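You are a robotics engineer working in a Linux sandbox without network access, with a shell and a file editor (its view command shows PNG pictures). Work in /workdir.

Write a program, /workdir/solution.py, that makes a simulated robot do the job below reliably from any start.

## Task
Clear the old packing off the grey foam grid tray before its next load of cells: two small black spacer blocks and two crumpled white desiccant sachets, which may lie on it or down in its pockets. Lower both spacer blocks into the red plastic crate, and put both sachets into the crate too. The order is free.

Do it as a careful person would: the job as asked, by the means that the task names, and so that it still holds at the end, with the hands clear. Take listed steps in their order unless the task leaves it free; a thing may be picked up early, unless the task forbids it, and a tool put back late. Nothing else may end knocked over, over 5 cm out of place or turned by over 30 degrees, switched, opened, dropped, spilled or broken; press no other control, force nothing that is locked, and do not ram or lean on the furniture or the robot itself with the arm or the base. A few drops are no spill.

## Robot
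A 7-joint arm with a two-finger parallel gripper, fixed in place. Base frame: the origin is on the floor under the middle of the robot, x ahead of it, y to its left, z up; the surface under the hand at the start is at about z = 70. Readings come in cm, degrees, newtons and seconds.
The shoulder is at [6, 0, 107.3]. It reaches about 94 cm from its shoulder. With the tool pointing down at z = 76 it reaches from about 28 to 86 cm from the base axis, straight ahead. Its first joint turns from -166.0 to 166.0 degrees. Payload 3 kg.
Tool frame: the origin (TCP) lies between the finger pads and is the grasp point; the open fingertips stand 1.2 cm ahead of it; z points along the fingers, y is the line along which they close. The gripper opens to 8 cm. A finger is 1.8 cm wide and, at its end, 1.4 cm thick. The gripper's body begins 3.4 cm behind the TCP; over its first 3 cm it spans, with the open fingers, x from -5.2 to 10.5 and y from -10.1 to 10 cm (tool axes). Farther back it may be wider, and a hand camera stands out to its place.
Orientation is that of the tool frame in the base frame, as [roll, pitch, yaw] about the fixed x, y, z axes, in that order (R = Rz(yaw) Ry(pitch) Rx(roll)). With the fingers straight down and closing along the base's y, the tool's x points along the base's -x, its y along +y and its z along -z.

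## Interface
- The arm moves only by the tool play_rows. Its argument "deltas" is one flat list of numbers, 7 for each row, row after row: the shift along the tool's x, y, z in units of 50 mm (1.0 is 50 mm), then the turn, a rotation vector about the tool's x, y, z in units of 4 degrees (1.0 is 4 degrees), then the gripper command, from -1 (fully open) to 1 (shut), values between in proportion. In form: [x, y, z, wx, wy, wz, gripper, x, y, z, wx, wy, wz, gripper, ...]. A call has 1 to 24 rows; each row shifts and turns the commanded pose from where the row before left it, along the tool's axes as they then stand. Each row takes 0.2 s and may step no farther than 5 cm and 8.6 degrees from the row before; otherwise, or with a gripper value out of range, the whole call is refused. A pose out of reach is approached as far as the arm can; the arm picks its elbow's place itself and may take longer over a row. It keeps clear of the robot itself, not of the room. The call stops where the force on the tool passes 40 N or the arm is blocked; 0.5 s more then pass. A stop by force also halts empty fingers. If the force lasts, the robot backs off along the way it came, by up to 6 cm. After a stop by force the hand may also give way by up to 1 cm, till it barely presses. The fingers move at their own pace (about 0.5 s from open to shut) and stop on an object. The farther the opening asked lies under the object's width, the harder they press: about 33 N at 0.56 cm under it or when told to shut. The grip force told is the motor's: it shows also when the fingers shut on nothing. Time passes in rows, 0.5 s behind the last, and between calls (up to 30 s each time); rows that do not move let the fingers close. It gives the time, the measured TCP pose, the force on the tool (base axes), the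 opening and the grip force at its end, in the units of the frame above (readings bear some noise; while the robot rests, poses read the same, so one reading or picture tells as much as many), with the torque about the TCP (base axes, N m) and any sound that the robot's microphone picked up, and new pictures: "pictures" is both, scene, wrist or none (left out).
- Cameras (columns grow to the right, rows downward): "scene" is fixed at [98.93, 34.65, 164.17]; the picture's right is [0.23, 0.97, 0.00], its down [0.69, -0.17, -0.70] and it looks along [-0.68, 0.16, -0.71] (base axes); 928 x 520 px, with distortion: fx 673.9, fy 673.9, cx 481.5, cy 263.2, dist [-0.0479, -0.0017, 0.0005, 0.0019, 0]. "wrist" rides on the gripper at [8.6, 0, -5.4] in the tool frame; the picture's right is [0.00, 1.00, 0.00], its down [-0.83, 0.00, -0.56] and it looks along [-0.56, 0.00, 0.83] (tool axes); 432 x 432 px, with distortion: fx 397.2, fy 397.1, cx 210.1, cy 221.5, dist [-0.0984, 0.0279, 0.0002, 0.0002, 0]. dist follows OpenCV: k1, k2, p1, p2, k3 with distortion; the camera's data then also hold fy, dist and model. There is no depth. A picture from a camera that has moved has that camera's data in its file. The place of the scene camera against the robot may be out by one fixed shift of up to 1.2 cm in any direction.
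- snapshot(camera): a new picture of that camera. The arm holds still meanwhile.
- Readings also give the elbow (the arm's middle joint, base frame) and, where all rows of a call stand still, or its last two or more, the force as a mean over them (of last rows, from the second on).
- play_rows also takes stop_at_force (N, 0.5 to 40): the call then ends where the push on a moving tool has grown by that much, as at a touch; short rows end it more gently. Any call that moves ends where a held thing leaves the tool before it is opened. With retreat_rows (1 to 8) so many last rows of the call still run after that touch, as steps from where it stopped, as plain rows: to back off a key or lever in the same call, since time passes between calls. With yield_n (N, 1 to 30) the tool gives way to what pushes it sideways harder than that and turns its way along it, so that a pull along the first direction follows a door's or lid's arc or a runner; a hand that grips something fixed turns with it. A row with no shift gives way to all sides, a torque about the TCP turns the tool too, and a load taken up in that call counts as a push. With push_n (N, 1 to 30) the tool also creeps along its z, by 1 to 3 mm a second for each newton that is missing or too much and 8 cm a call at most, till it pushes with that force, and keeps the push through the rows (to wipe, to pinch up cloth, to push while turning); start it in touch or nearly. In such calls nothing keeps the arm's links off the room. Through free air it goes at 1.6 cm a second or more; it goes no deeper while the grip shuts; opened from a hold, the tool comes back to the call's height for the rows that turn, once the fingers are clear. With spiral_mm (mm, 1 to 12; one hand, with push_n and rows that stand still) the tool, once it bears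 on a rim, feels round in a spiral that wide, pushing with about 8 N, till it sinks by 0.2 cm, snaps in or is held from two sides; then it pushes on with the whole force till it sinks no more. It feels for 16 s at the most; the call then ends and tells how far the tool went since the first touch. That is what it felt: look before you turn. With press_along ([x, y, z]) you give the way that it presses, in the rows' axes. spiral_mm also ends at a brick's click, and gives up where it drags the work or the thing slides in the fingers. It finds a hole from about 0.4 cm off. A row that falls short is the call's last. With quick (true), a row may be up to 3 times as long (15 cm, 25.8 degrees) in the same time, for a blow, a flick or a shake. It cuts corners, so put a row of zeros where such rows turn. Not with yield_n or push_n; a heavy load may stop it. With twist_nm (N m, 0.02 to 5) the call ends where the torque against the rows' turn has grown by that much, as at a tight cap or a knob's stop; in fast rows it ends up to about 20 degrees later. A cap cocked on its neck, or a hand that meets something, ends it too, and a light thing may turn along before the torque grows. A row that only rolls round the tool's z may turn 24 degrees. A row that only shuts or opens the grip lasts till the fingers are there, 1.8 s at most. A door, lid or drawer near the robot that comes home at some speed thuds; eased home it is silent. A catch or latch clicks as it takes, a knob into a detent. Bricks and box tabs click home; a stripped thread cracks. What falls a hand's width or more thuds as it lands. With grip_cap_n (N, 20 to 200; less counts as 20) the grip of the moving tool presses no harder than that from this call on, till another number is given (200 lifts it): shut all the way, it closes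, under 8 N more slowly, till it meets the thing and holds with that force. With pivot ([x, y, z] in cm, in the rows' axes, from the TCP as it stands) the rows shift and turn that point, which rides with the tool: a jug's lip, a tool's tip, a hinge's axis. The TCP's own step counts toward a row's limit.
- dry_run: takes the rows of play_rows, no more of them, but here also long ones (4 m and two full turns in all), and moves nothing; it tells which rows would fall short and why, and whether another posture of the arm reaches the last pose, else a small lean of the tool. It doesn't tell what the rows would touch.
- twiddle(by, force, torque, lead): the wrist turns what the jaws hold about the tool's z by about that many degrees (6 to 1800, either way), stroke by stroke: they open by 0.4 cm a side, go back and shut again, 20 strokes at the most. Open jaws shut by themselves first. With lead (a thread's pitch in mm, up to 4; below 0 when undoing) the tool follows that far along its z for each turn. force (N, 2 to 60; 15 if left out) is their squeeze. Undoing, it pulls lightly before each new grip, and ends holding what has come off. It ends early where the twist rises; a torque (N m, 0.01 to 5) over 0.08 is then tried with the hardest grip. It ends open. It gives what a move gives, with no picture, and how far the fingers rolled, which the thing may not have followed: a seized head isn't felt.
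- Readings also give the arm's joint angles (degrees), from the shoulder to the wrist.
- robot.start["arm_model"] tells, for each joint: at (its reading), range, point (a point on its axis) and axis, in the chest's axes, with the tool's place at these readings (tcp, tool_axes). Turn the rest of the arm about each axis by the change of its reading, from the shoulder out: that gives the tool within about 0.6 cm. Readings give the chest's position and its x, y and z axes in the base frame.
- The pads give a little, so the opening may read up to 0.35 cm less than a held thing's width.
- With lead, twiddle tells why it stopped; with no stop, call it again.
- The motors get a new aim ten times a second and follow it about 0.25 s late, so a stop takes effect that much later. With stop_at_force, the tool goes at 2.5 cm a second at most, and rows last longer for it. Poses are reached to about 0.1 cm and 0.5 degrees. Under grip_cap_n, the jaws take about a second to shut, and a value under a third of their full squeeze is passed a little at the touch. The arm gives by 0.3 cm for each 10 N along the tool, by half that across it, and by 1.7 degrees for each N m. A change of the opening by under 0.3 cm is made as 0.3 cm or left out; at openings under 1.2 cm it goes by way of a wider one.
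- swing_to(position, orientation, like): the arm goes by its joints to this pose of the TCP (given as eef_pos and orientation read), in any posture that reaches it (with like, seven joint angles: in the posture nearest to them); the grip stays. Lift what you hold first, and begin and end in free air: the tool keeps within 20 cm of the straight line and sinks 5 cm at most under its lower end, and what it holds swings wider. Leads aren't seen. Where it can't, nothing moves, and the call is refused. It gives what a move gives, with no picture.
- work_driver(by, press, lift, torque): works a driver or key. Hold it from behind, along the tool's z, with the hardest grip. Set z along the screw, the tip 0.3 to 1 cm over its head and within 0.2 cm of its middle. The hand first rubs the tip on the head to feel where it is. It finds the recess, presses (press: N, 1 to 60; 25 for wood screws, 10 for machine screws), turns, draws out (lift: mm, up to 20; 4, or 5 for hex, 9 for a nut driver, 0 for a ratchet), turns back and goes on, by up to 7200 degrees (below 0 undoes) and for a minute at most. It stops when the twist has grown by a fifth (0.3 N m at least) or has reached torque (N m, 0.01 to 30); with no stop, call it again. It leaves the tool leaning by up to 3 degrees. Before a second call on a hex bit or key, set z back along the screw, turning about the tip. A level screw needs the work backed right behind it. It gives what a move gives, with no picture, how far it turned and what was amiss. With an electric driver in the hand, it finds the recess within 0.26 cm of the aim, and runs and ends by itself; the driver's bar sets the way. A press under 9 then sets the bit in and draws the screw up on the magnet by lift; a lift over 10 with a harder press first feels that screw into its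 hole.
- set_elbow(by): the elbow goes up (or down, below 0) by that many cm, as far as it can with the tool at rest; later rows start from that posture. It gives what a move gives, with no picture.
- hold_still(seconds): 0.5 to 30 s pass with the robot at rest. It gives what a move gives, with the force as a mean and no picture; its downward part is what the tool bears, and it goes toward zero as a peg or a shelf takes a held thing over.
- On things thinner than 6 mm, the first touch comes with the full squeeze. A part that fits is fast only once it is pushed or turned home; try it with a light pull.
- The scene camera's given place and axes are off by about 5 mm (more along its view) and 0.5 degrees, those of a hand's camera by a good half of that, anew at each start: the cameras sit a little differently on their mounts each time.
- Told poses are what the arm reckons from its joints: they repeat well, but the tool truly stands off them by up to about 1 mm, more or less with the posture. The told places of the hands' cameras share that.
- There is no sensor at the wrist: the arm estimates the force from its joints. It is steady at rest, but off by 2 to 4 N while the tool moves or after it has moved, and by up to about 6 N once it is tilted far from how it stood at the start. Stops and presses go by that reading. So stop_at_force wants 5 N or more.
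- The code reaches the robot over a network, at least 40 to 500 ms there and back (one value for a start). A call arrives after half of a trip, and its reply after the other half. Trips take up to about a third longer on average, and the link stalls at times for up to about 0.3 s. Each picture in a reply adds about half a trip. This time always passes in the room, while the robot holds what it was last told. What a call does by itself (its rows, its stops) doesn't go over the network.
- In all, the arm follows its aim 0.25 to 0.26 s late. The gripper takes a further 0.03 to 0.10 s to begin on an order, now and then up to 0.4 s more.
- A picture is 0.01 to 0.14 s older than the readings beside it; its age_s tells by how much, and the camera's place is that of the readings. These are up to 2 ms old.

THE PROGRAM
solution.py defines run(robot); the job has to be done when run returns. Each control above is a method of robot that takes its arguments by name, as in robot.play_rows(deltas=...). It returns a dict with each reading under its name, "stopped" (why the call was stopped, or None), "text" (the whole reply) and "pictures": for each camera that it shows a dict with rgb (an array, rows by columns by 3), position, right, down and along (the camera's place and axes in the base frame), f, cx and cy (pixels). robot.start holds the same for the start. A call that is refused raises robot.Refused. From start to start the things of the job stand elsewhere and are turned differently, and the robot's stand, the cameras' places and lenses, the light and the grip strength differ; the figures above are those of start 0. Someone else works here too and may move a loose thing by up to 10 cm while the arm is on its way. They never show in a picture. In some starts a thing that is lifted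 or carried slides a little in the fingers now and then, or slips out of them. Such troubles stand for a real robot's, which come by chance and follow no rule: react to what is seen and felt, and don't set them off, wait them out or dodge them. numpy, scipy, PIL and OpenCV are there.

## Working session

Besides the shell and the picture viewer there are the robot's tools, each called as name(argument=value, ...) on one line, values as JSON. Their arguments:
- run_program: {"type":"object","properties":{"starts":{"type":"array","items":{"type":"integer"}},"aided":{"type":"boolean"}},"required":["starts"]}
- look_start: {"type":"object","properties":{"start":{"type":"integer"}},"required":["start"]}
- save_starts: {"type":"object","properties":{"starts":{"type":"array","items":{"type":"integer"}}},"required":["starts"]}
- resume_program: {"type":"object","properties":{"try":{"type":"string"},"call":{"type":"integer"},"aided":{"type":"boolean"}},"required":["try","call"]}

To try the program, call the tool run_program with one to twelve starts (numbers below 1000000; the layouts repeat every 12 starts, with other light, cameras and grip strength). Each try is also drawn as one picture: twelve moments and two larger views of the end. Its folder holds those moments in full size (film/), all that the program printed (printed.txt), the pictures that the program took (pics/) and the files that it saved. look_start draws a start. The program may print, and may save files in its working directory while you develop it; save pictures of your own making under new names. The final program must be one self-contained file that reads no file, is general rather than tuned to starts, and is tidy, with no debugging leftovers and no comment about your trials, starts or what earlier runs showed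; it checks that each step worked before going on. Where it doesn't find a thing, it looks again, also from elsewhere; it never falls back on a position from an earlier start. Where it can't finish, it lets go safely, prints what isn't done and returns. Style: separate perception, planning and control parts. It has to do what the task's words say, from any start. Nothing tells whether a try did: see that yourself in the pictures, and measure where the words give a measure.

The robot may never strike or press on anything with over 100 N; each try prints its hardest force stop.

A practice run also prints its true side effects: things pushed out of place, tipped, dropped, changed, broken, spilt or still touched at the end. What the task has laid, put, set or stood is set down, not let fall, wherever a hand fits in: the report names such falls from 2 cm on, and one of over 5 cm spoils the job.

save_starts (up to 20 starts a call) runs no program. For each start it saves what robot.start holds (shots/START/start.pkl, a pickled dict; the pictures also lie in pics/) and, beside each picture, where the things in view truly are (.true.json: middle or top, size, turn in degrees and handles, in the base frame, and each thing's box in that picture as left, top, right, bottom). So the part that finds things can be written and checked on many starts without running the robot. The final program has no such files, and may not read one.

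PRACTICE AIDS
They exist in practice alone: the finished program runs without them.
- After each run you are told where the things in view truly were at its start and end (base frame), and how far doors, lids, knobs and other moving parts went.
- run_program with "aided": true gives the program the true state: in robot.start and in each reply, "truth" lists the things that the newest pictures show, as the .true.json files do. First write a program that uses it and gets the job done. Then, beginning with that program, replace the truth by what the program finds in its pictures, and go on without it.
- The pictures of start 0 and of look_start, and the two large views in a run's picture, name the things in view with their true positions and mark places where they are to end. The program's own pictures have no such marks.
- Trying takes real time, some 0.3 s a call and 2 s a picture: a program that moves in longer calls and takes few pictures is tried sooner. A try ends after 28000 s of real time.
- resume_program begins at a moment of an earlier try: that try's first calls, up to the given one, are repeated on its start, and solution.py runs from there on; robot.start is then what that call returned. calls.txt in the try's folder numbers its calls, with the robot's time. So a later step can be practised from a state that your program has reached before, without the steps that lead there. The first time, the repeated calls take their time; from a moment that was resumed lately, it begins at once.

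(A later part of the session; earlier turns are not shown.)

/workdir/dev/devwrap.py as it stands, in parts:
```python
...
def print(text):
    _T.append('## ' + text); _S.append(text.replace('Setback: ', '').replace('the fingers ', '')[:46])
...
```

```bash
cd /workdir; cat dev/parts/20_kin.py dev/parts/21_plan.py
```

```text
# ======================================================================================== planning

class Kinematics:
    """The arm's chain, to foresee its reach, its joint limits and the place of its wrist."""

    LONGEST_REACH = 71.3
    WRIST_BEHIND = 20.7
    WRIST_ASIDE = 8.8

    def __init__(self, start):
        model, chest = start["arm_model"], np.array(start["chest axes"])
        self.at = np.array(model["at"])
        self.limits = np.array(model["range"]) + [6.0, -6.0]
        self.points = np.array(model["point"]) @ chest + start["chest position"]
        self.axes = np.array(model["axis"]) @ chest
        self.tcp = np.array(model["tcp"]) @ chest + start["chest position"]
        self.tool = tool_axes(reading_to_pose(start, 0.0))
        self.shoulder = self.points[1]

    def chain(self, joints):
        """Points on the joints' axes, those axes, the TCP and the tool's axes."""
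        steps = Rotation.from_rotvec(self.axes * np.radians(joints - self.at)[:, None]).as_matrix()
        turn, shift, points, axes = np.eye(3), np.zeros(3), [], []
        for point, axis, step in zip(self.points, self.axes, steps):
            points.append(turn @ point + shift)
            axes.append(turn @ axis)
            turn = turn @ step
            shift = points[-1] - turn @ point
        return np.array(points), np.array(axes), turn @ self.tcp + shift, turn @ self.tool

    def wrist(self, poses):
        """The wrist's centre and its axis, to the left, with the elbow up."""
        fingers = tool_axes(poses)[..., 2]
        flange = poses[..., :3] - self.WRIST_BEHIND * fingers
        left = np.cross(flange - self.shoulder, fingers)
        left /= np.linalg.norm(left, axis=-1, keepdims=True)
        return flange + self.WRIST_ASIDE * np.cross(left, fingers), left

    def within_reach(self, poses):
        reach = np.linalg.norm(self.wrist(poses)[0] - self.shoulder, axis=-1)
        return (reach < self.LONGEST_REACH) & (reach > 24.0)

    def unwind(self, poses):
        """The same poses with the azimuth that keeps the last joint nearest its middle."""
        poses = np.array(poses, float)
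        middle = bearing(poses[..., :2] - self.shoulder[:2]) - self.limits[6].mean()
        poses[..., 3] = middle + wrap(poses[..., 3] - middle)
        return poses

    def posture(self, pose):
        """The joint angles for a pose with the elbow up, or None where they are out of range."""
        toward, tool = float(bearing(pose[:2] - self.shoulder[:2])), tool_axes(pose)
        joints = np.array([toward, 10.0, 0.0, 100.0, 0.0, 70.0, toward - pose[3]])
        for _ in range(30):
            points, axes, tcp, turn = self.chain(joints)
            error = np.r_[pose[:3] - tcp, 30.0 * Rotation.from_matrix(tool @ turn.T).as_rotvec()]
            if np.linalg.norm(error) < 0.1:
                return joints if np.all((self.limits[:, 0] < joints) & (joints < self.limits[:, 1])) else None
            jacobian = np.vstack([np.cross(axes, tcp - points).T, 30.0 * axes.T]) * (np.arange(7) != 2)
            step = np.degrees(jacobian.T @ np.linalg.solve(jacobian @ jacobian.T + 4.0 * np.eye(6), error))
            joints = joints + step * min(1.0, 25.0 / np.abs(step).max())
        return None

    def wrist_points(self, poses):
        """Points under the wrist and its fork."""
        centre, left = self.wrist(poses)
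        rings = [at_height(size * heading(np.arange(0, 360, 30)), -np.sqrt(1 - size ** 2)) for size in (0.35, 0.7, 0.95)]
        return np.concatenate([(centre + aside * left)[:, None] + radius * np.vstack(rings)
                               for aside, radius in ((0.0, 5.4), (4.5, 5.3), (9.0, 5.2))], axis=1)


OVERTRAVEL = {"block": 0.5, "sachet": 1.5}
SWING_SAG = 5.0


def box_points(x, y, *levels):
    return combinations(*[np.linspace(low, high, int(np.ceil((high - low) / 2.0)) + 1) for low, high in (x, y)], levels)


HAND_BODY = np.vstack([
    box_points((-2.0, 2.0), (-10.2, 10.2), -3.5),
    box_points((-3.2, 3.2), (-10.2, 10.2), -5.5),
    box_points((-5.2, -3.2), (-4.0, 4.0), -4.4, -8.3),
    box_points((7.5, 11.1), (-2.5, 2.5), -4.9, -8.5),
    box_points((4.0, 6.0), (-2.0, 2.0), -8.5),
    box_points((-4.4, 4.4), (-3.0, 3.0), -10.0, -15.5),
    box_points((-2.0, 2.0), (-8.8, 8.8), -13.0)])


def hand_shape(opening, load=None):
    """Points on the hand and its load, in the tool's axes, for one opening or an array of them."""
    x, side, z = combinations((-1.0, 1.0), (-1, 1), [FINGER_TIP, FINGER_TIP, *np.linspace(-0.75, -2.75, 9)]).T
    thickness = np.interp(z, (-2.75, -0.75), (2.6, 1.4)) * (np.arange(len(z)) % 11 > 0)
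    y = side * (np.asarray(opening, float)[..., None] / 2 + thickness)
    fingers = np.stack(np.broadcast_arrays(x, y, z), axis=-1)
    body = HAND_BODY if load is None else np.vstack([HAND_BODY, load])
    return np.concatenate([fingers, np.broadcast_to(body, fingers.shape[:-2] + body.shape)], axis=-2)


def carried_shape(thing, pose):
    """Points on a thing's top and under it, in the axes of the tool that holds it."""
    _, keep = np.unique(np.round(thing.points[:, :2] / 1.2), axis=0, return_index=True)
    top = thing.points[keep]
    return (np.vstack([top, thing.underside(top)]) - pose[:3]) @ tool_axes(pose)


class Obstacles:
    """The heights that the hand has to keep above, with a margin round them."""

    CELL, HALF = 0.5, 260

    def __init__(self, site, things, margin=0.0):
        self.site, self.margin = site, margin
        points = np.vstack([site.clutter, *[thing.points for thing in things]])
        heights = np.zeros((2 * self.HALF,) * 2, np.float32)
        np.maximum.at(heights, self._cells(points), points[:, 2])
        size = 2 * round((0.8 + margin) / self.CELL) + 1
        self.heights = cv2.dilate(heights, cv2.getStructuringElement(cv2.MORPH_ELLIPSE, (size, size)))

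    def _cells(self, points):
        cells = np.clip(np.round(points[..., :2] / self.CELL) + self.HALF, 0, 2 * self.HALF - 1).astype(int)
        return cells[..., 0], cells[..., 1]

    def height(self, points):
        ground = self.site.ground(points, 0.05 + self.margin, 0.8 + self.margin)
        return np.maximum(ground, self.heights[self._cells(points)])

    def lowest(self, poses, shape):
        """The height of the TCP at which a shape, lowered at each pose, would first touch."""
        points = shape @ tool_axes(poses).transpose(0, 2, 1)
        return (self.height(points + poses[:, None, :3]) - points[..., 2]).max(axis=1)


@dataclass(frozen=True, eq=False)
class Plan:
    """A way through free air that ends straight above a goal, and the joint angles at its end."""
    route: list
    posture: np.ndarray
    goal: np.ndarray
    opening: float


def block_grasps(block, obstacles):
    """Poses that take a block by two opposite faces, their openings and their costs."""
    axis, flip, skew, shift, slide, lean, slack = combinations(
        (0, 1), (0, 180), (-22, -14, -7, 0, 7, 14, 22), (-0.25, 0, 0.25), (-1.2, -0.6, 0, 0.6, 1.2),
        (-16, -8, 0, 8, 16), (0.9, 2.4)).T
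    span, face = (np.take(block.size, index.astype(int)) for index in (axis, 1 - axis))
    slope = np.tan(np.radians(np.abs(skew)))
    needed = span * np.hypot(1, slope) + 2 * FINGER_HALF_WIDTH * slope + 2 * np.abs(shift)
    openings = np.minimum(needed + slack, FULL_OPENING)
    spare = (openings - needed) / 2
    square = block.yaw + 90 * (1 - axis) + flip
    places = block.centre + slide[:, None] * heading(square) + shift[:, None] * heading(square + skew + 90)
    poses = np.column_stack([at_height(places, 0.0), square + skew, lean, 0 * lean])
    poses[:, 2] = np.maximum(obstacles.lowest(poses, hand_shape(openings)) + 0.15, block.top - 2.8)
    overlap = block.top - poses[:, 2] + FINGER_TIP
    costs = (4 * np.maximum(2.3 - overlap, 0) + np.abs(skew) / 6 + 1.2 * np.abs(slide) + np.abs(lean) / 6
             + 3 * np.maximum(0.8 - spare, 0) + np.abs(shift))
    fit = (overlap > 1.15) & (spare > 0.2) & (np.abs(slide) + span / 2 * slope < face / 2 - 0.2)
    return poses[fit], openings[fit], costs[fit]


def sachet_grasps(sachet, obstacles):
    """Poses that take a sachet low down across its middle, their openings and their costs."""
    poses, costs = [], []
    for turn, slide in combinations(range(0, 360, 15), (-2.4, -1.2, 0, 1.2, 2.4)):
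        frame = Frame(sachet.centre, sachet.yaw + turn)
        along, across = frame.local(sachet.points).T
        between = (np.abs(along - slide) < 1.5) & (sachet.points[:, 2] > sachet.top - 6.5)
        if between.sum() > 20:
            low, high = np.percentile(across[between], (1, 99))
            for lean in (-15, 0, 15):
                poses.append([*frame.world([slide, (low + high) / 2]), 0.0, frame.yaw, lean, 0.0])
                costs.append(2 * max(high - low - 7.0, 0) + abs(wrap(turn, 180)) / 15 + abs(slide) + abs(lean) / 8)
    poses = np.reshape(poses, (-1, 6))
    poses[:, 2] = np.maximum(obstacles.lowest(poses, hand_shape(FULL_OPENING)) + 0.2, sachet.top - 4.0)
    depth = sachet.top - poses[:, 2]
    fit = depth > 0.0
    return poses[fit], np.full(fit.sum(), FULL_OPENING), (np.array(costs) + 1.5 * (4.0 - depth))[fit]


class Planner:
    """Chooses poses to look, grasp, rake and set down, and the ways to them, from where the arm stands."""

    def __init__(self, site, kinematics, arm):
        self.site, self.kinematics, self.arm = site, kinematics, arm

    def _route(self, goal, load, around):
        """Waypoints up and round the shoulder to above a goal; an empty hand goes high enough to swing."""
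        pose, axis = self.arm.pose, self.kinematics.shoulder[:2]
        count = 2 + int(distance(pose, goal) / 4 + abs(goal[3] - pose[3]) / 15)
        arc = np.linspace(pose, goal, count)
        first, last = bearing(pose[:2] - axis), bearing(goal[:2] - axis)
        radii = np.linspace(distance(pose, axis), distance(goal, axis), count)
        arc[:, :2] = axis + radii[:, None] * heading(first + np.linspace(0, wrap(last - first), count))
        level = around.lowest(arc, hand_shape(FULL_OPENING, load)).max() + 1.8
        if load is None:
            level = max(level, self.site.highest + FINGER_TIP + 1.0) + SWING_SAG
        arc[:, 2] = np.maximum(arc[:, 2], level)
        return [arc[0], *arc, arc[-1]]

    def _cheapest(self, poses, costs, openings=FULL_OPENING, load=None, deeper=0.0):
        """The plan for the cheapest of the poses that the arm can get to, or None."""
        poses = self.kinematics.unwind(poses)
        costs = costs + np.abs(poses[:, 3] - self.arm.pose[3]) / 180
        openings = np.broadcast_to(openings, len(poses))
        wrists = self.kinematics.wrist_points(poses - UP * deeper)
        fit = np.all(wrists[..., 2] > Obstacles(self.site, self.site.things).height(wrists) + 0.3, axis=1)
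        fit &= self.kinematics.within_reach(poses)
        order, around = np.argsort(costs), Obstacles(self.site, self.site.things, 2.0)
        for k in order[fit[order]][:400]:
            route = self._route(poses[k], load, around)
            if self.kinematics.within_reach(route[-1]):
                above, below = (self.kinematics.posture(pose) for pose in (route[-1], poses[k]))
                if above is not None and below is not None and np.abs(above - below).max() < 60:
                    return Plan(route, above, poses[k], float(openings[k]))
        return None

    def view(self, target, range_, azimuth=None, slant=10.0, base=0.0):
        """A plan to look at a target; the goal is the left end of a stereo base."""
        turns, slants = combinations(range(-180, 180, 15), range(0, 50, 5)).T
        azimuths = turns + (self.arm.pose[3] if azimuth is None else azimuth)
        sight = at_height(heading(azimuths) * np.sin(np.radians(slants))[:, None], -np.cos(np.radians(slants)))
        eyes = target - range_ * sight
        angles = np.column_stack([azimuths, slants - CAMERA_SLANT, 0 * slants])
        left, right = (pose_with(CAMERA_PLACE + [0, side * base / 2, 0], eyes, angles) for side in (1, -1))
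        around = Obstacles(self.site, self.site.things, 3.0)
        fit = self.site.in_sight(eyes, target[None]) & self.kinematics.within_reach(right)
        for poses in (left, right):
            fit &= around.lowest(poses, hand_shape(FULL_OPENING)) + 2.5 < poses[:, 2]
        costs = (np.abs(slants - slant) / 8 + (azimuth is not None) * np.abs(turns) / 45
                 + 0.3 * np.maximum(38 - distance(left, self.kinematics.shoulder), 0))
        return self._cheapest(left[fit], costs[fit]) if fit.any() else None

    def grasp(self, thing, tried):
        """A plan to grasp a thing, if possible otherwise than in the poses already tried."""
        others = [other for other in self.site.things if other is not thing]
        sample = block_grasps if thing.kind == "block" else sachet_grasps
        roomy, tight = (sample(thing, Obstacles(self.site, others, margin)) for margin in (0.25, 0.0))
        poses, openings = (np.concatenate([roomy[k], tight[k]]) for k in (0, 1))
        costs = np.r_[roomy[2], tight[2] + 0.8]
        if len(poses) == 0:
            return None
        costs += np.abs(wrap(poses[:, 3] - bearing(thing.centre - self.site.crate.centre))) / 120
        for pose in tried:
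            costs += 2.5 * np.exp(-(wrap(poses[:, 3] - pose[3]) / 25) ** 2 - (distance(poses, pose) / 1.5) ** 2)
        return self._cheapest(poses, costs, openings)

    def rake(self, block):
        """A plan to set the shut fingers on a block's edge at its pocket's end, and the stroke that draws it in."""
        tray = self.site.tray
        offsets, middle = tray.pocket_offset(block.points), tray.pocket_offset(block.centre)
        if block.top > tray.top or abs(middle[1]) < 1.0:
            return None, None
        side, depth = np.sign(middle[1]), tray.top - block.top
        along = side * (middle[1] + (tray.local(block.points) - tray.local(block.centre))[:, 1])
        gap = POCKET[1] / 2 - along.max()
        lean = np.clip(np.arctan2(gap - 0.47, depth), *np.radians([3, 18]))
        setback = max(depth * np.tan(lean) + 0.25, gap - 0.35)
        edge = [np.clip(offsets[along > along.max() - 0.5, 0].mean(), -1.5, 1.5), side * (POCKET[1] / 2 - setback)]
        place = at_height(tray.world(tray.local(block.centre) - middle + edge), block.top)
        pose = pose_with([-FINGER_HALF_WIDTH, 0, FINGER_TIP], place, [tray.yaw + 90 * side, -np.degrees(lean), 0])
        stroke = np.r_[-heading(pose[3]) * np.clip(abs(middle[1]) - 0.5, 2.0, 4.0), 0, 0, 0, 0]
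        others = Obstacles(self.site, [other for other in self.site.things if other is not block])
        if others.lowest(np.array([pose, pose + stroke]), HAND_BODY).max() > pose[2] - 0.3:
            return None, None
        return self._cheapest(pose[None], np.zeros(1), 0.0), stroke

    def crate_poses(self, shape, most_lean, extra):
        """Poses, over a grid and some extra places, in which the hand and its load fit between the crate's walls."""
        crate, poses = self.site.crate, []
        for turn, lean in combinations(range(0, 360, 90), np.linspace(-most_lean, most_lean, 9)):
            axes = tool_axes([0, 0, 0, turn, lean, 0])
            points = hand_shape(FULL_OPENING, shape) @ axes.T
            inside = points[points[:, 2] < CRATE_HEIGHT + min((shape @ axes[2]).min() + 1.0, -2.0), :2]
            low, high = 1.05 - CRATE_INNER / 2 - inside.min(axis=0), CRATE_INNER / 2 - 1.05 - inside.max(axis=0)
            if np.all(low < high):
                grid = combinations(np.linspace(low[0], high[0], 9), np.linspace(low[1], high[1], 13))
                places = crate.world(np.vstack([grid, *[np.clip(crate.local(place), low, high) for place in extra]]))
                poses += [[*place, crate.rim + 4.0, crate.yaw + turn, lean, 0.0] for place in places]
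        poses = np.reshape(poses, (-1, 6))
        return poses[self.kinematics.within_reach(poses)]

    def set_down(self, kind, shape, avoid):
        """A plan to stand a carried shape in the crate, on free floor if there is any, away from places to avoid."""
        crate, block, blocks = self.site.crate, kind == "block", self.site.stored("block")
        poses = self.crate_poses(shape, 12 if block else 24, [other.centre for other in blocks])
        if len(poses) == 0:
            return None
        stored = blocks + self.site.stored("sachet")
        filled = Obstacles(self.site, stored, 0.2)
        on_floor, resting = Obstacles(self.site, []).lowest(poses, shape), filled.lowest(poses, shape)
        poses[:, 2] = resting
        pressed = np.maximum(filled.lowest(poses, hand_shape(FULL_OPENING)) - resting + (0.5 if block else 1.0), 0)
        apart = np.min([distance(poses, thing.centre) for thing in stored] + [np.full(len(poses), 14.0)], axis=0)
        costs = ((resting - on_floor) * (8.0 if block else 1.5) + pressed * (8.0 if block else 1.0)
                 + np.abs(poses[:, 4]) * (0.5 if block else 0.12) - 0.2 * distance(poses, crate.centre) - 0.2 * apart)
        for other in blocks if block else []:
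            costs -= 10.0 * (distance(poses, other.centre) < 0.8)
        for place, radius in avoid:
            costs += 8.0 * np.maximum(1 - (distance(poses, place) / radius) ** 2, 0)
        fit = resting < crate.rim - 2.0
        return self._cheapest(poses[fit], costs[fit], load=shape, deeper=OVERTRAVEL[kind]) if fit.any() else None

    def room_for_block(self):
        """The place that the next block would take in the crate, as one to avoid."""
        block = Block(np.zeros(2), 0.0, BLOCK, 0.4 - BLOCK[2])
        plan = self.set_down("block", carried_shape(block, np.zeros(6)), [])
        return [] if plan is None else [(plan.goal, 12.0)]
```

```bash
cd /workdir; cat dev/parts/30_arm.py dev/parts/31_job.py
```

```text
# ========================================================================================= control

class Arm:
    """Moves the hand along paths of poses and keeps the latest readings."""

    def __init__(self, robot):
        self.robot = robot
        self.opening = FULL_OPENING
        self._read(robot.start, 0.0)

    def _read(self, reply, azimuth):
        self.pose = reading_to_pose(reply, azimuth)
        self.width = reply["grip_width"]
        self.stopped = reply["stopped"]

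    def _play(self, rows, azimuth, **options):
        deltas = [float(value) for row in rows for value in row]
        self._read(self.robot.play_rows(deltas=deltas, **options), azimuth)
        return not self.stopped

    def move(self, *waypoints, step=4.0, **options):
        """Go through the waypoints; False where the motion was stopped."""
        path = subdivide([self.pose, *waypoints], step, 7.5)
        axes = tool_axes(path)
        shifts = np.einsum("nji,nj->ni", axes[:-1], np.diff(path[:, :3], axis=0))
        turns = Rotation.from_matrix(axes[:-1].transpose(0, 2, 1) @ axes[1:]).as_rotvec(degrees=True)
        rows = np.column_stack([shifts / 5, turns / 4, np.full(len(shifts), 1 - self.opening / 4)])
        for first in range(0, len(rows), 24):
            if not self._play(rows[first:first + 24], path[first:first + 25, 3].mean(), **options):
                return False
        return True

    def travel(self, route, posture):
        """Go to a route's end by the joints, which puts the elbow up again, or else along the route."""
        if not self.move(route[0]):
            return False
        goal = route[-1]
        orientation = Rotation.from_matrix(tool_axes(goal)).as_euler("xyz", degrees=True)
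        try:
            reply = self.robot.swing_to(position=goal[:3].tolist(), orientation=orientation.tolist(), like=posture.tolist())
        except self.robot.Refused:
            return self.move(*route)
        self._read(reply, goal[3])
        return not self.stopped

    def is_at(self, pose, tolerance=0.4):
        return np.linalg.norm(self.pose[:3] - pose[:3]) < tolerance and np.abs(self.pose - pose)[3:].max() < 3

    def set_opening(self, opening, ramp=1):
        """Open or close the fingers, over so many rows."""
        openings = np.r_[np.linspace(min(self.opening, FULL_OPENING), opening, ramp + 1)[1:], opening, opening]
        self.opening = opening
        return self._play([[0, 0, 0, 0, 0, 0, 1 - width / 4] for width in openings], self.pose[3])

    def picture(self, camera="wrist"):
        return self.robot.snapshot(camera=camera)["pictures"][camera]




class Setback(Exception):
    """A step did not work; the job goes on from what the next pictures show."""


@dataclass(frozen=True, eq=False)
class Load:
    """What the hand holds: its kind, its shape in the tool's axes and the fingers' width on it."""
    kind: str
    shape: np.ndarray
    width: float


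class Job:
    """Finds the packing, brings it to the crate piece by piece and checks every step."""

    MOST_STEPS = 60
    MOST_TRIES = 7
    MOST_CHANCE_SLIPS = 3

    def __init__(self, robot):
        self.start = robot.start
        self.arm = Arm(robot)
        self.site = Site()
        self.kinematics = Kinematics(robot.start)
        self.planner = Planner(self.site, self.kinematics, self.arm)
        self.mount_error = np.zeros(6)
        self.scene_crate = None
        self.load = None
        self.grasp_opening = FULL_OPENING
        self.done = dict.fromkeys(WANTED, 0)
        self.tries = []
        self.slips = 0
        self.refused_places = []
        self.search_centre = self.kinematics.shoulder

    # ---- moving and looking

    def go(self, *waypoints, **options):
        if not self.arm.move(*waypoints, **options):
            raise Setback(f"a move was stopped: {self.arm.stopped}")

    def go_above(self, plan):
        if not self.arm.travel(plan.route, plan.posture):
            raise Setback(f"a move was stopped: {self.arm.stopped}")

    def wrist_view(self):
        return View.of(self.arm.picture()).remounted(self.mount_error)

    def aim(self, target, range_, **wishes):
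        plan = self.planner.view(target, range_, **wishes) or self.planner.view(target, range_ + 10, **wishes)
        if plan is not None:
            self.go_above(plan)
            if not self.arm.is_at(plan.goal):
                self.go(plan.goal)
        return plan is not None

    def scan(self, target, range_, **wishes):
        """The cloud from two pictures of a target, or None where the camera cannot get there."""
        base = 1.5 + range_ / 10
        if not self.aim(target, range_, base=base, **wishes):
            return None
        left = self.wrist_view()
        self.go(self.arm.pose + np.r_[base * tool_axes(self.arm.pose)[:, 1], 0, 0, 0])
        right = self.wrist_view()
        return stereo(left, right) if distance(left.position, right.position) > base / 2 else None

    def examine(self, target, range_, radius, **wishes):
        cloud = self.scan(target, range_, **wishes)
        if cloud is not None:
            self.site.take_in(cloud, target, radius)
        return cloud is not None

    # ---- getting to know the place

    def get_bearings(self):
        """Find the tray and the crate, and learn how the hand camera sits on its mount."""
        site, level, axis = self.site, TABLE_HEIGHT + TRAY_THICKNESS, self.kinematics.shoulder[:2]
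        scene = View.of(self.start["pictures"]["scene"])
        site.crate = fit_crate([scene], level, in_hand=False)
        toward = (self.arm.pose[:2] if site.crate is None else site.crate.centre) - axis
        for turn in (0, -25, 25, -50, 50, -75, 75):
            target = at_height(axis + np.clip(np.linalg.norm(toward) - 30, 40, 60) * heading(bearing(toward) + turn), level)
            cloud = self.scan(target, 44.0, azimuth=bearing(toward) + turn)
            if cloud is not None:
                scene = View.of(self.arm.picture("scene")) if site.crate is None else scene
                site.crate = site.crate or fit_crate([scene], level, in_hand=False) or fit_crate(cloud.views, level)
                site.tray = find_tray(cloud) if site.crate else None
                if site.tray is not None:
                    break
        else:
            raise Setback("the tray and the crate were not found")
        site.take_in(cloud, target, 20.0)
        self.calibrate_camera(cloud, target)
        views = [view.remounted(self.mount_error) for view in cloud.views]
        self.measure_crate(views)
        self.scene_crate = fit_crate([scene], site.tray.top, site.crate, in_hand=False)
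        site.take_in(stereo(*views), target, 20.0)

    def calibrate_camera(self, cloud, target):
        tray, views = self.site.tray, []
        for turn, slant, range_ in ((0, 5, 27), (-80, 25, 28), (0, 40, 30), (80, 30, 28)):
            if self.aim(target, range_, azimuth=bearing(target - self.kinematics.shoulder) + turn, slant=slant):
                views.append(self.wrist_view())
        found = calibrate(views + list(cloud.views), tray, target)
        if found is not None:
            self.mount_error, self.site.tray, self.site.rims = found[0], replace(tray, top=found[1]), np.zeros((0, 3))
            self.site.refine_tray([view.remounted(self.mount_error) for view in views + list(cloud.views)], target)

    def measure_crate(self, views=()):
        """Fit the crate to pictures of its two nearest corners."""
        crate, views = self.site.crate, list(views)
        corners = crate.world(combinations((-0.3, 0.3), (-0.3, 0.3)) * CRATE_OUTER)
        for corner in corners[np.argsort(distance(corners, self.kinematics.shoulder))[:2]]:
            if self.aim(at_height(corner, crate.rim + 0.1), 36.0, slant=20.0):
                views.append(self.wrist_view())
        self.site.crate = fit_crate(views, self.site.tray.top, crate) or crate

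    def crate_has_moved(self):
        view = View.of(self.arm.picture("scene"))
        outline = red_outline(view)
        if self.scene_crate is None or outline is None or len(outline) == 0:
            return False
        beyond = self.scene_crate.outside(view.on_level(outline, self.scene_crate.rim), view.position)
        if np.mean(beyond > 1.5) < 0.12:
            return False
        self.site.crate = self.scene_crate = fit_crate([view], self.site.tray.top, in_hand=False) or self.site.crate
        return True

    def search(self):
        """Look at one more part of the tray; False when there is none left."""
        target = self.site.next_place(self.search_centre, self.kinematics.shoulder)
        if target is not None and not self.examine(target, 42.0, 21.0):
            self.site.searched |= distance(self.site.spots, target) < 10.0
        return target is not None

    def search_near(self, place):
        self.search_centre = place
        self.site.forget_search(place, 35.0)

    def look_in_crate(self, place, **wishes):
        crate = self.site.crate
        target = at_height(crate.world(np.clip(crate.local(place), [-5, -8], [5, 8])), crate.floor + 2.0)
        self.examine(target, 40.0, 24.0, slant=5.0, **wishes)

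    def arrived_in_crate(self, kind, place):
        """Look whether the crate holds something of this kind that it did not hold before."""
        before = KDTree(np.vstack([np.zeros((1, 2)), *[thing.points[:, :2] for thing in self.site.stored(kind)]]))
        for target, turn in ((place, 0), (self.site.crate.centre, 90), (2 * self.site.crate.centre - place, 90)):
            self.look_in_crate(target, azimuth=self.arm.pose[3] + turn if turn else None)
            for thing in self.site.stored(kind):
                new = thing.points[before.query(thing.points[:, :2])[0] > 1.5]
                if len(np.unique(np.round(new[:, :2]), axis=0)) > 15:
                    return True
        return False

    # ---- picking up

    def tries_on(self, thing):
        return [pose for centre, pose in self.tries if distance(centre, thing.centre) < 1.2]

    def choose(self):
        """The next thing to fetch: blocks first, and whatever gave trouble last."""
        waiting = [thing for thing in self.site.loose()
                   if thing.kind in self.missing() and len(self.tries_on(thing)) < self.MOST_TRIES]
        return min(waiting, default=None, key=lambda thing: (
            len(self.tries_on(thing)) // 2, thing.kind != "block", distance(thing.centre, self.arm.pose)))

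    def inspect(self, thing):
        """The thing as a close look shows it now."""
        wish = self.site.tray.yaw + 90 * (thing.kind == "sachet" or len(self.tries_on(thing)) % 2)
        wish = self.arm.pose[3] + wrap(wish - self.arm.pose[3], 180)
        if not self.examine(at_height(thing.centre, thing.top - 2.0), 26.0, 11.0, azimuth=wish, slant=12.0):
            self.tries.append((thing.centre, None))
            raise Setback(f"no close look at a {thing.kind}")
        near = [other for other in self.site.loose() if other.kind == thing.kind and distance(other.centre, thing.centre) < 11.0]
        if not near:
            self.tries.append((thing.centre, None))
            self.search_near(thing.centre)
            raise Setback(f"a {thing.kind} is not where it was seen")
        return min(near, key=lambda other: distance(other.centre, thing.centre))

    def pick_up(self, thing):
        thing = self.inspect(thing)
        tried = [pose for pose in self.tries_on(thing) if pose is not None]
        plan = self.planner.grasp(thing, tried)
        if thing.kind == "block" and (plan is None or len(tried) >= 2) and self.rake(thing):
            return
        if plan is None:
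            self.tries += [(thing.centre, None)] * 2
            raise Setback(f"no room to grasp a {thing.kind}")
        self.tries.append((thing.centre, plan.goal))
        self.grasp_opening = plan.opening
        hover = max(thing.top, self.site.tray.top) + FINGER_TIP + 0.9 - plan.goal[2]
        self.go_above(plan)
        self.go(plan.goal + UP * hover, step=2.0)
        if not tried and not thing.still_shown(self.wrist_view(), self.site.tray):
            raise Setback(f"a {thing.kind} was moved")
        if plan.opening < FULL_OPENING:
            self.arm.set_opening(plan.opening)
        block = thing.kind == "block"
        self.arm.move(plan.goal, step=0.3 if block else 0.5, stop_at_force=7 if block else 12)
        if not self.arm.is_at(plan.goal, 0.45 if block else 1.5):
            raise Setback(f"the fingers did not get round a {thing.kind}")
        if not self.arm.set_opening(0.0, ramp=2 if block else 10):
            self.arm.set_opening(0.0)
        if not (np.abs(np.array(thing.size[:2]) - self.arm.width).min() < 0.5 if block else self.arm.width > 1.0):
            raise Setback(f"the fingers shut to {self.arm.width} cm on a {thing.kind}")
        self.load = Load(thing.kind, carried_shape(thing, self.arm.pose), self.arm.width)
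        self.site.things.remove(thing)
        self.refused_places = []

    def rake(self, block):
        """Draw a block away from its pocket's end, where no finger fits behind it."""
        plan, stroke = self.planner.rake(block)
        if plan is None:
            return False
        self.tries.append((block.centre, None))
        self.go_above(plan)
        self.arm.set_opening(0.0)
        self.go(plan.goal + UP * (self.site.tray.top - block.top + 1.0), step=2.0)
        self.go(plan.goal + UP * 0.6, step=0.4, stop_at_force=7)
        self.arm.move(plan.goal - UP * 0.8, step=0.08, stop_at_force=5)
        self.arm.move(self.arm.pose - UP * 0.22, step=0.05)
        self.arm.move(self.arm.pose + stroke, step=1.5)
        self.withdraw()
        return True

    # ---- setting down

    def carry(self, *waypoints, **options):
        """Move with the load; False where the motion was stopped with the load still held."""
        arrived = self.arm.move(*waypoints, **options)
        if not arrived and "left the tool" in self.arm.stopped:
            self.arm.set_opening(0.0)
        if self.arm.width < (self.load.width - 0.7 if self.load.kind == "block" else 0.4):
            kind, place, self.load = self.load.kind, self.arm.pose[:2], None
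            self.slips += 1
            if self.slips <= self.MOST_CHANCE_SLIPS:
                self.tries.pop()
            self.withdraw()
            self.account_for(kind, place, self.site.crate.covers(place, 8.0))
            raise Setback(f"a {kind} slipped out of the fingers")
        return arrived

    def account_for(self, kind, place, maybe_in_crate):
        if maybe_in_crate and self.arrived_in_crate(kind, place):
            self.done[kind] += 1
        else:
            self.search_near(place)

    def set_down(self):
        kind, crate = self.load.kind, self.site.crate
        reserved = self.planner.room_for_block() if kind == "sachet" and "block" in self.missing() else []
        plan = self.planner.set_down(kind, self.load.shape, self.refused_places + reserved)
        if plan is None:
            self.put_back()
            raise Setback(f"no place in the crate can be reached with a {kind}")
        if not (self.carry(plan.route[0]) and self.carry(*plan.route[1:])):
            raise Setback(f"a carry was stopped: {self.arm.stopped}")
        if self.crate_has_moved():
            self.measure_crate()
            self.look_in_crate(self.site.crate.centre)
            raise Setback("the crate was moved")
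        bottom = plan.goal - UP * min(OVERTRAVEL[kind], plan.goal[2] - crate.floor - FINGER_TIP - 0.2)
        early = 1.6 if kind == "block" else 3.5
        if self.carry(plan.goal + UP * early, step=1.5):
            self.carry(bottom, step=0.2 if kind == "block" else 0.3, stop_at_force=6)
        if self.arm.pose[2] > plan.goal[2] + early + 0.2:
            self.refused_places.append((plan.goal, 6.0))
            raise Setback(f"a {kind} was held up above the crate's floor")
        self.let_go()
        if kind == "block":
            self.done[kind] += 1
            if not self.arrived_in_crate(kind, plan.goal[:2]):
                self.site.things.append(Block(plan.goal[:2], plan.goal[3], BLOCK, plan.goal[2] - BLOCK[2] + 0.4))
        else:
            self.account_for(kind, plan.goal[:2], True)

    def put_back(self):
        """Stand the load on whatever is under it and let go."""
        floor = self.site.tray.top - POCKET_DEPTH + FINGER_TIP
        self.arm.move(self.arm.pose + UP * (floor - self.arm.pose[2]), step=0.3, stop_at_force=6)
        self.let_go()

    def let_go(self):
        self.arm.set_opening(FULL_OPENING, ramp=4)
        self.load = None
        self.withdraw()

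    def withdraw(self):
        """Rise straight up until the hand is free, with open fingers unless they hold a load."""
        if self.load is None and self.arm.opening < self.grasp_opening and self.arm.width > 0.4:
            self.arm.set_opening(self.grasp_opening, ramp=3)
        shape = hand_shape(FULL_OPENING, self.load and self.load.shape)
        free = Obstacles(self.site, self.site.things, 2.0).lowest(self.arm.pose[None], shape)[0] + 2.0
        if self.site.crate is not None and self.site.crate.covers(self.arm.pose):
            free = max(free, self.site.crate.rim + 3.0)
        if free > self.arm.pose[2]:
            self.arm.move(self.arm.pose + UP * (free - self.arm.pose[2]), step=2.5)
        if self.load is None and self.arm.opening < FULL_OPENING:
            self.arm.set_opening(FULL_OPENING)

    # ---- the whole job

    def missing(self):
        return {kind: count - self.done[kind] for kind, count in WANTED.items() if self.done[kind] < count}

    def step(self):
        """Do the next thing that is needed; False when there is nothing left to do."""
        if self.site.tray is None:
            self.get_bearings()
        elif self.load is not None:
            self.set_down()
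        else:
            loose = [thing.kind for thing in self.site.loose()]
            if any(loose.count(kind) < count for kind, count in self.missing().items()) and self.search():
                return True
            thing = self.choose()
            if thing is None:
                return False
            self.pick_up(thing)
        return True

    def clear_tray(self, refused):
        for _ in range(self.MOST_STEPS):
            try:
                if not self.step():
                    break
            except (Setback, refused) as setback:
                print(f"Setback: {setback}")
                self.withdraw()
        if self.load is not None:
            self.put_back()
        for kind, count in self.missing().items():
            print(f"Not done: {count} {kind}(s) not seen in the crate.")
        if not self.missing():
            print("Done: both spacer blocks and both sachets are in the crate.")


def run(robot):
    Job(robot).clear_tray(robot.Refused)
```

```bash
cd /workdir; cat dev/devwrap.py dev/rl.py dev/ds.py dev/t10.py dev/tr.sh dev/ed.py; ls runs
```

```text
# ---- development wrapper (not part of the final program)
import pickle as _pk, time as _tm, traceback as _tb
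_run = run
class _Proxy:
    def __init__(s, robot):
        s.r, s.start, s.Refused, s.log = robot, robot.start, robot.Refused, []
    def __getattr__(s, name):
        def call(**k):
            o = getattr(s.r, name)(**k)
            c = dict(o)
            if o.get('pictures'):
                c['pictures'] = {n: {a: (cv2.imencode('.png', np.ascontiguousarray(b))[1] if a == 'rgb' else b) for a, b in p.items()} for n, p in o['pictures'].items()}
            s.log.append((name, k, c))
            if name != 'snapshot':
                opt = {a: b for a, b in k.items() if a not in ('deltas','position','orientation','like')}
                _T.append(f"   {len(s.log)} t{o['t']:.1f} n{len(k.get('deltas', []))//7} {opt or ''} {o['eef_pos']} {np.round(reading_to_pose(o, 0)[3:5])} w{o['grip_width']} F{o['contact_force']} {(o['stopped'] or '')[:70]}")
            return o
        return call
_T = []
def _fmt(x):
    if isinstance(x, Block): return f"Block({np.round(x.centre,1)},{x.yaw:.0f},{x.size},{x.base:.1f},{x.score:.2f})"
    if isinstance(x, Sachet): return f"Sachet({np.round(x.centre,1)},{x.yaw:.0f},top {x.top:.1f})"
    if isinstance(x, Plan): return f"Plan({np.round(x.goal,1)},{x.opening:.1f},z {x.route[0][2]:.1f})"
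    if isinstance(x, (list, tuple)): return '[' + ','.join(_fmt(y) for y in x[:6]) + ']'
    if isinstance(x, np.ndarray): return str(np.round(x, 1)) if x.size < 8 else '..'
    if isinstance(x, float): return f"{x:.2f}"
    return str(x) if isinstance(x, (int, str, bool, np.bool_)) or x is None else '.'
def _trace(cls, name, after=None):
    f = getattr(cls, name)
    def g(self, *a, **k):
        if cls is Job: _T.append(f"> {name}({','.join(_fmt(x) for x in a)})")
        try: r = f(self, *a, **k)
        except Setback as e:
            _T.append(f"! {name}: {e}"); raise
        if after or cls is not Job or r is not None: _T.append(f"< {name} = {_fmt(r)} {after(self) if after else ''}")
        return r
    setattr(cls, name, g)
for _n in ('pick_up', 'set_down', 'rake', 'search', 'arrived_in_crate', 'crate_has_moved', 'put_back'): _trace(Job, _n)
_trace(Job, 'calibrate_camera', lambda j: f"{np.round(j.mount_error,2)} top {j.site.tray.top:.2f}")
_trace(Job, 'measure_crate', lambda j: f"{np.round(j.site.crate.centre,1)} {j.site.crate.yaw:.1f}")
_trace(Site, 'take_in', lambda s: _fmt(s.things) + f" clutter {len(s.clutter)}")
for _n in ('grasp', 'set_down', 'rake'): _trace(Planner, _n)
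_trace(Sachet, 'print_match'); _trace(Block, 'still_shown')
_print = print
_S = []
def print(text):
    _T.append('## ' + text); _S.append(text.replace('Setback: ', '').replace('the fingers ', '')[:46])
def run(robot):
    p = _Proxy(robot)
    try: _run(p)
    except Exception: _T.append(_tb.format_exc()); _print(_tb.format_exc()[-400:])
    finally:
        _print('; '.join(f'{_S.count(x)}x {x}' for x in dict.fromkeys(_S)))
        open('trace.txt', 'w').write('\n'.join(_T) + '\n')
        _pk.dump(dict(start=robot.start, log=p.log), open('log.pkl', 'wb'))
exec(open('/workdir/dev/load.py').read())
np.set_printoptions(precision=1,suppress=True,linewidth=200)
import re
class Log:
    def __init__(s,run):
        s.dir=f'/workdir/runs/{run}'; d=pickle.load(open(s.dir+'/log.pkl','rb')); s.start,s.log=d['start'],d['log']
        m=re.search(r'calibrate_camera = None \[(.*?)\] top ([\d.]+)',open(s.dir+'/trace.txt').read())
        s.err=np.array(m.group(1).split(),float) if m else np.zeros(6); s.top=float(m.group(2)) if m else 80
    def pic(s,n):
        name,p=next(iter(s.log[n-1][2]['pictures'].items())); p=dict(p); p['rgb']=cv2.imdecode(p['rgb'],1) if 'rgb' in p else cv2.imread(sorted(glob.glob(s.dir+'/pics/*.png'))[2+sum(e[0]=='snapshot' for e in s.log[:n-1])])[...,::-1].copy(); return p
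    def view(s,n): return View.of(s.pic(n)).remounted(s.err)
    def truth(s,n):
        T=s.log[n-1][2].get('truth'); return T['things'] if isinstance(T,dict) else T
def sheet(ims,n=4,f=1.0):
    ims=list(ims)
    while len(ims)%n: ims.append(np.zeros_like(ims[0]))
    cv2.imwrite('/workdir/dev/sheet.png',cv2.resize(np.vstack([np.hstack(ims[i:i+n]) for i in range(0,len(ims),n)]),None,fx=f,fy=f,interpolation=cv2.INTER_AREA))
class End(Exception): pass
class Replay:
    class Refused(Exception): pass
    def __init__(s,run,until=10**9):
        s.L=Log(run); s.start=s.L.start; s.n=0; s.until=until
    def __getattr__(s,name):
        def call(**k):
            if s.n>=min(len(s.L.log),s.until) or s.L.log[s.n][0]!=name: raise End(f'{s.n} {name}')
            s.n+=1; o=dict(s.L.log[s.n-1][2])
            if name=='snapshot': o['pictures']={k['camera']:s.L.pic(s.n)}
            return o
        return call
exec(open('/workdir/dev/rl.py').read())
import json,os
def layout(run,L):
    i=int(run.split('start')[1])%12
    T=json.load(open(f'/workdir/shots/{i}/pics/000_scene.true.json'))['things']
    B=[t for t in T if 'block' in t['name']]; C=[t for t in T if 'top' in t][0]
    site=Site(); site.tray=Tray(np.array(B[0]['centre'][:2]),B[0]['yaw'],L.top); site.crate=Crate(np.array(C['top'][:2]),B[0]['yaw'],L.top)
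    return site
def pairs(run,limit=22):
    L=Log(run); site=layout(run,L); base=site.tray; k=0
    for n in range(1,len(L.log)-1):
        a,m,b=L.log[n-1],L.log[n],L.log[n+1]
        if a[0]==b[0]=='snapshot' and a[1]['camera']==b[1]['camera']=='wrist' and m[0]=='play_rows' and len(m[1]['deltas'])<=21 and abs(m[1]['deltas'][1])>0.25 and abs(m[1]['deltas'][2])<0.1:
            V=[L.view(n),L.view(n+2)]
            if not 3<np.linalg.norm(V[0].position-V[1].position)<7.5: continue
            mid=(V[0].position+V[1].position)/2; target=mid+V[0].axes[:,2]*(78-mid[2])/V[0].axes[2,2]
            site.tray=base if site.crate.covers(target) else refine_tray(base,V,target)
            T={tuple(t.get('centre',t.get('top'))):t for j in (n,n+2) for t in L.truth(j)}
            yield n,site,V,target,list(T.values()); k+=1
            if k>=limit: return
exec(open('/workdir/dev/load.py').read())
import json,time,types
np.set_printoptions(precision=1,suppress=True,linewidth=200)
for i in eval(sys.argv[2]):
    st=pickle.load(open(f'shots/{i}/start.pkl','rb')); T=json.load(open(f'shots/{i}/pics/000_scene.true.json'))['things']
    B=[t for t in T if 'block' in t['name']]; S=[t for t in T if 'sachet' in t['name']]; C=[t for t in T if 'top' in t][0]
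    yaw=B[0]['yaw']; v=heading(yaw+90); B.sort(key=lambda t:t['centre'][:2]@v); S.sort(key=lambda t:t['centre'][:2]@v)
    site=Site(); site.tray=Tray(np.array(B[0]['centre'][:2]),yaw,80.1); site.crate=Crate(np.array(C['top'][:2]),yaw,80.1)
    def sach(c,yaw,top):
        g=combinations(np.arange(-5.5,5.6,.2),np.arange(-3.7,3.8,.2)); g=g[np.abs(g[:,0])/5.7+np.abs(g[:,1])/5.5<1.02]
        return Sachet(np.array(c),yaw,at_height(Frame(np.array(c),yaw).world(g),top-1.4*np.abs(g[:,1])),None,80.1)
    site.things=[Block(np.array(t['centre'][:2]),yaw,BLOCK,74.4) for t in B]+[sach(t['centre'][:2],yaw+90,t['foot_top_z'][1]-.5) for t in S]
    K=Kinematics(st); arm=types.SimpleNamespace(pose=reading_to_pose(st,0),joints=np.array(st['joint angles'])); P=Planner(site,K,arm)
    def goto(p):
        arm.pose=p.goal.copy()
    out=[]; tm=0
    for th in [list(site.things)[k] for k in eval(sys.argv[1])][:] if not (order:=0) else []:
        p=P.view(at_height(th.centre,th.top-2),26,azimuth=yaw,slant=12,base=4); goto(p)
        t0=time.time(); g=P.grasp(th,[]); tm=max(tm,time.time()-t0); goto(g); site.things.remove(th); sh=carried_shape(th,g.goal)
        t0=time.time(); d=P.set_down(th.kind,sh,P.room_for_block() if th.kind=='sachet' and any(t.kind=='block' for t in site.loose()) else []); tm=max(tm,time.time()-t0)
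        if d is None: out.append('NONE'); continue
        goto(d); turn=d.goal[3]-g.goal[3]
        out.append(f"{th.kind[0]} z{g.goal[2]:.1f} az{wrap(g.goal[3]-yaw):.0f}>{site.crate.local(d.goal)}z{d.goal[2]:.1f} t{turn:.0f} l{d.goal[4]:.0f}|")
        site.things.append(replace(th,centre=d.goal[:2],yaw=th.yaw+turn,base=81.3) if th.kind=='block' else sach(d.goal[:2],th.yaw+turn,th.top+3.4))
        arm.pose[2]=101
        p=P.view(at_height(site.crate.centre,81.3),40,slant=5,base=5.5); goto(p)
    print(i,' '.join(out),round(tm,1))
#!/bin/bash
# condensed trace: plans, stops, setbacks
grep -E '^(< grasp|< set_down|< rake|!|##|> pick_up|< arrived)|stopped|blocked|w[1-6]\.' /workdir/runs/$1/trace.txt | sed -E 's/\(3.5, 7.0, 2.7\),//g; s/ +/ /g; s/stopped in row/row/; s/the force on the tool changed.*/TOUCH/; s/the held thing left.*/LEFT/; s/\{.stop_at_force.: /{/; s/ F\[[^]]*\]//' | awk '/^ [0-9]/{w=$0; sub(/.* w/,"",w); sub(/ .*/,"",w); if (w==last && $0!~/row/) next; last=w} {print}' | cut -c1-120
def sub(p,*pairs):
    p='/workdir/dev/parts/'+p; s=open(p).read()
    for a,b in pairs:
        assert a in s,(p,a); s=s.replace(a,b)
    open(p,'w').write(s)
002_start0
003_start0
003_start1
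003_start11
003_start6
004_start6
005_start6
006_start10
007_start10
008_start0
008_start1
008_start10
008_start11
008_start12
008_start2
008_start3
008_start4
008_start5
008_start7
008_start8
008_start9
009_start1
010_start1
011_start6
012_start6
013_start0
013_start1
013_start10
013_start11
013_start18
013_start2
013_start3
013_start4
013_start5
013_start7
013_start8
013_start9
014_start4
014_start9
015_start0
015_start1
015_start11
015_start2
015_start6
015_start7
016_start6
017_start7
018_start0
019_start2
020_start2
021_start0
021_start1
021_start11
021_start2
021_start6
021_start7
022_start20
022_start21
022_start22
022_start23
022_start24
022_start25
022_start26
022_start27
022_start28
022_start29
022_start30
022_start31
```

View /workdir/start0/pics/000_scene.png

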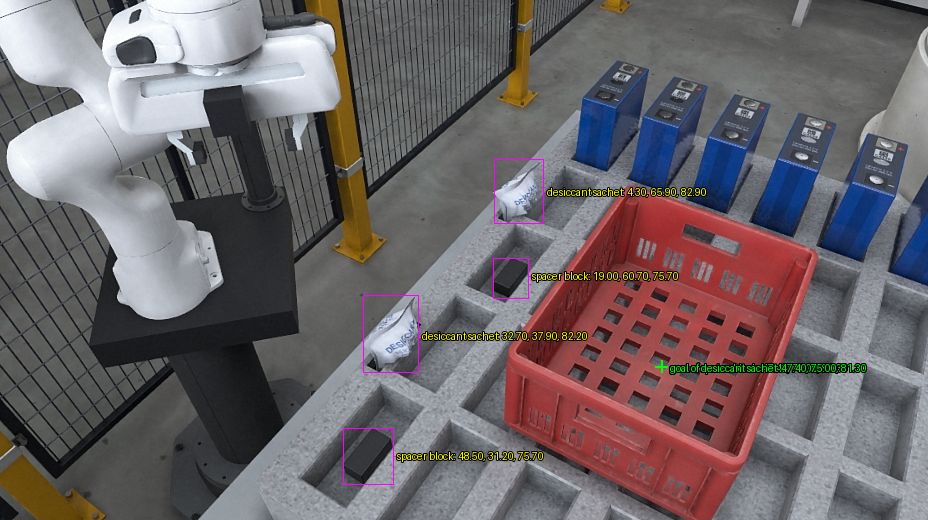

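```bash
cd /workdir; ls runs/022_start26; dev/tr.sh 022_start26; cat dev/load.py; python - <<'E'
import json
for t in json.load(open('/workdir/shots/2/pics/000_scene.true.json'))['things']: print(t)
E
```

```text
calls.txt
film
film.png
log.pkl
pics
printed.txt
solution.py
trace.txt
> pick_up(Block([56.7 15.9],46,74.3,0.79))
< grasp = Plan([56.7 15.9 76.6 44.2 0. 0. ],8.0,z 104.2) 
 54 t90.0 n4 [56.54, 15.98, 76.61] [44. -0.] w6.96 
< set_down = Plan([ 62.9 49.5 83.5 -45.3 0. 0. ],8.0,z 101.1) 
 59 t102.3 n11 {6} [62.84, 49.57, 83.46] [-46. -1.] w6.99 
< arrived_in_crate = True 
> pick_up(Block([27.3 45.1],45,74.3,0.79))
< grasp = Plan([ 27.5 45.8 76.6 218. 0. 0. ],8.0,z 104.2) 
! pick_up: a block was moved
## Setback: a block was moved
> pick_up(Block([27.1 45.4],45,74.3,0.79))
< grasp = None 
< rake = [Plan([ 30.7 40. 78.4 -45.5 -18. 0. ],0.0,z 104.2),[-1.5 1.5 0. 0. 0. 0. ]] 
 89 t159.9 n18 {5} [30.84, 40.0, 78.33] [-46. -18.] w0.0 row 11: TOUCH
< rake = True 
> pick_up(Block([28.4 42.4],45,74.3,0.76))
< grasp = Plan([27.4 44.5 76.6 45. 0. 0. ],8.0,z 104.2) 
 104 t186.8 n4 [27.4, 44.49, 76.6] [44. 0.] w6.96 
< set_down = Plan([ 46.3 66.4 83.5 134.7 0. 0. ],8.0,z 101.1) 
 109 t199.4 n12 {6} [46.2, 66.4, 83.32] [135. 0.] w6.99 
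< arrived_in_crate = True 
> pick_up(Sachet([13. 50.3],132,top 87.6))
< grasp = Plan([ 12.8 50.3 83.6 124.2 0. 0. ],8.0,z 104.2) 
 128 t231.8 n12 [12.82, 50.33, 83.79] [124. 0.] w3.96 
< set_down = Plan([ 51.6 55. 87.2 224.7 0. 0. ],8.0,z 104.8) 
 129 t234.0 n6 [12.91, 50.31, 104.64] [124. 0.] w3.89 
 130 t238.4 n19 [51.62, 54.97, 104.7] [-136. 0.] w3.81 
 132 t241.3 n10 [51.56, 55.07, 90.72] [-135. -0.] w2.55 
 133 t242.8 n17 {6} [51.64, 55.11, 90.21] [-135. -0.] w2.41 row 4: TOUCH
< arrived_in_crate = True 
> pick_up(Sachet([41.2 22.1],131,top 85.7))
< grasp = Plan([ 40.7 22.5 81.9 -50.6 0. 0. ],8.0,z 104.2) 
 152 t278.6 n12 [40.64, 22.57, 81.97] [-51. -0.] w4.92 
< set_down = Plan([56. 62.5 85.9 44.7 6. 0. ],8.0,z 103.4) 
 153 t280.9 n6 [40.7, 22.58, 103.37] [-51. -0.] w4.88 
 154 t285.7 n20 [55.98, 62.48, 103.34] [45. 6.] w4.77 
 157 t292.0 n17 {6} [55.91, 62.58, 85.96] [45. 6.] w4.77 row 14: TOUCH
< arrived_in_crate = True 
## Done: both spacer blocks and both sachets are in the crate.
import glob,pickle,sys
for f in sorted(glob.glob('/workdir/dev/parts/*.py')): exec(compile(open(f).read(),f,'exec'))
def data(i,run='013'):
    L=pickle.load(open(f'/workdir/runs/{run}_start{i}/log.pkl','rb')); L['by']={e['tag']:e for e in L['log']}; return L
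def vw(L,t): return View.of(L['by'][t]['pic'])
def hcol(c,lo=72,hi=100):
    im=cv2.applyColorMap(np.uint8(np.clip((c.points[...,2]-lo)/(hi-lo),0,1)*255),cv2.COLORMAP_TURBO); im[~c.valid]=0; return im
{'name': 'spacer block', 'centre': [27.3, 45.4, 75.7], 'size': [3.5, 7.0, 2.7], 'yaw': 45.0, 'tilt': 0, 'foot_top_z': [74.4, 77.1], 'box': [485, 388, 526, 436]}
{'name': 'reject crate', 'top': [55.6, 59.6, 81.3], 'size': [36.2, 26.2], 'yaw': 135.0}
{'name': 'spacer block', 'centre': [56.7, 15.9, 75.7], 'size': [3.5, 7.0, 2.7], 'yaw': 45.0, 'tilt': 0, 'foot_top_z': [74.4, 77.1], 'box': [371, 244, 404, 279]}
{'name': 'desiccant sachet', 'centre': [40.9, 22.5, 82.2], 'size': [7.5, 11.4, 8.6], 'yaw': 45.0, 'tilt': 0, 'foot_top_z': [77.9, 86.5], 'box': [434, 241, 477, 304]}
{'name': 'desiccant sachet', 'centre': [12.6, 50.5, 82.9], 'size': [7.1, 11.4, 10.0], 'yaw': 45.0, 'tilt': 0, 'foot_top_z': [77.9, 87.9], 'box': [568, 388, 621, 476]}
```

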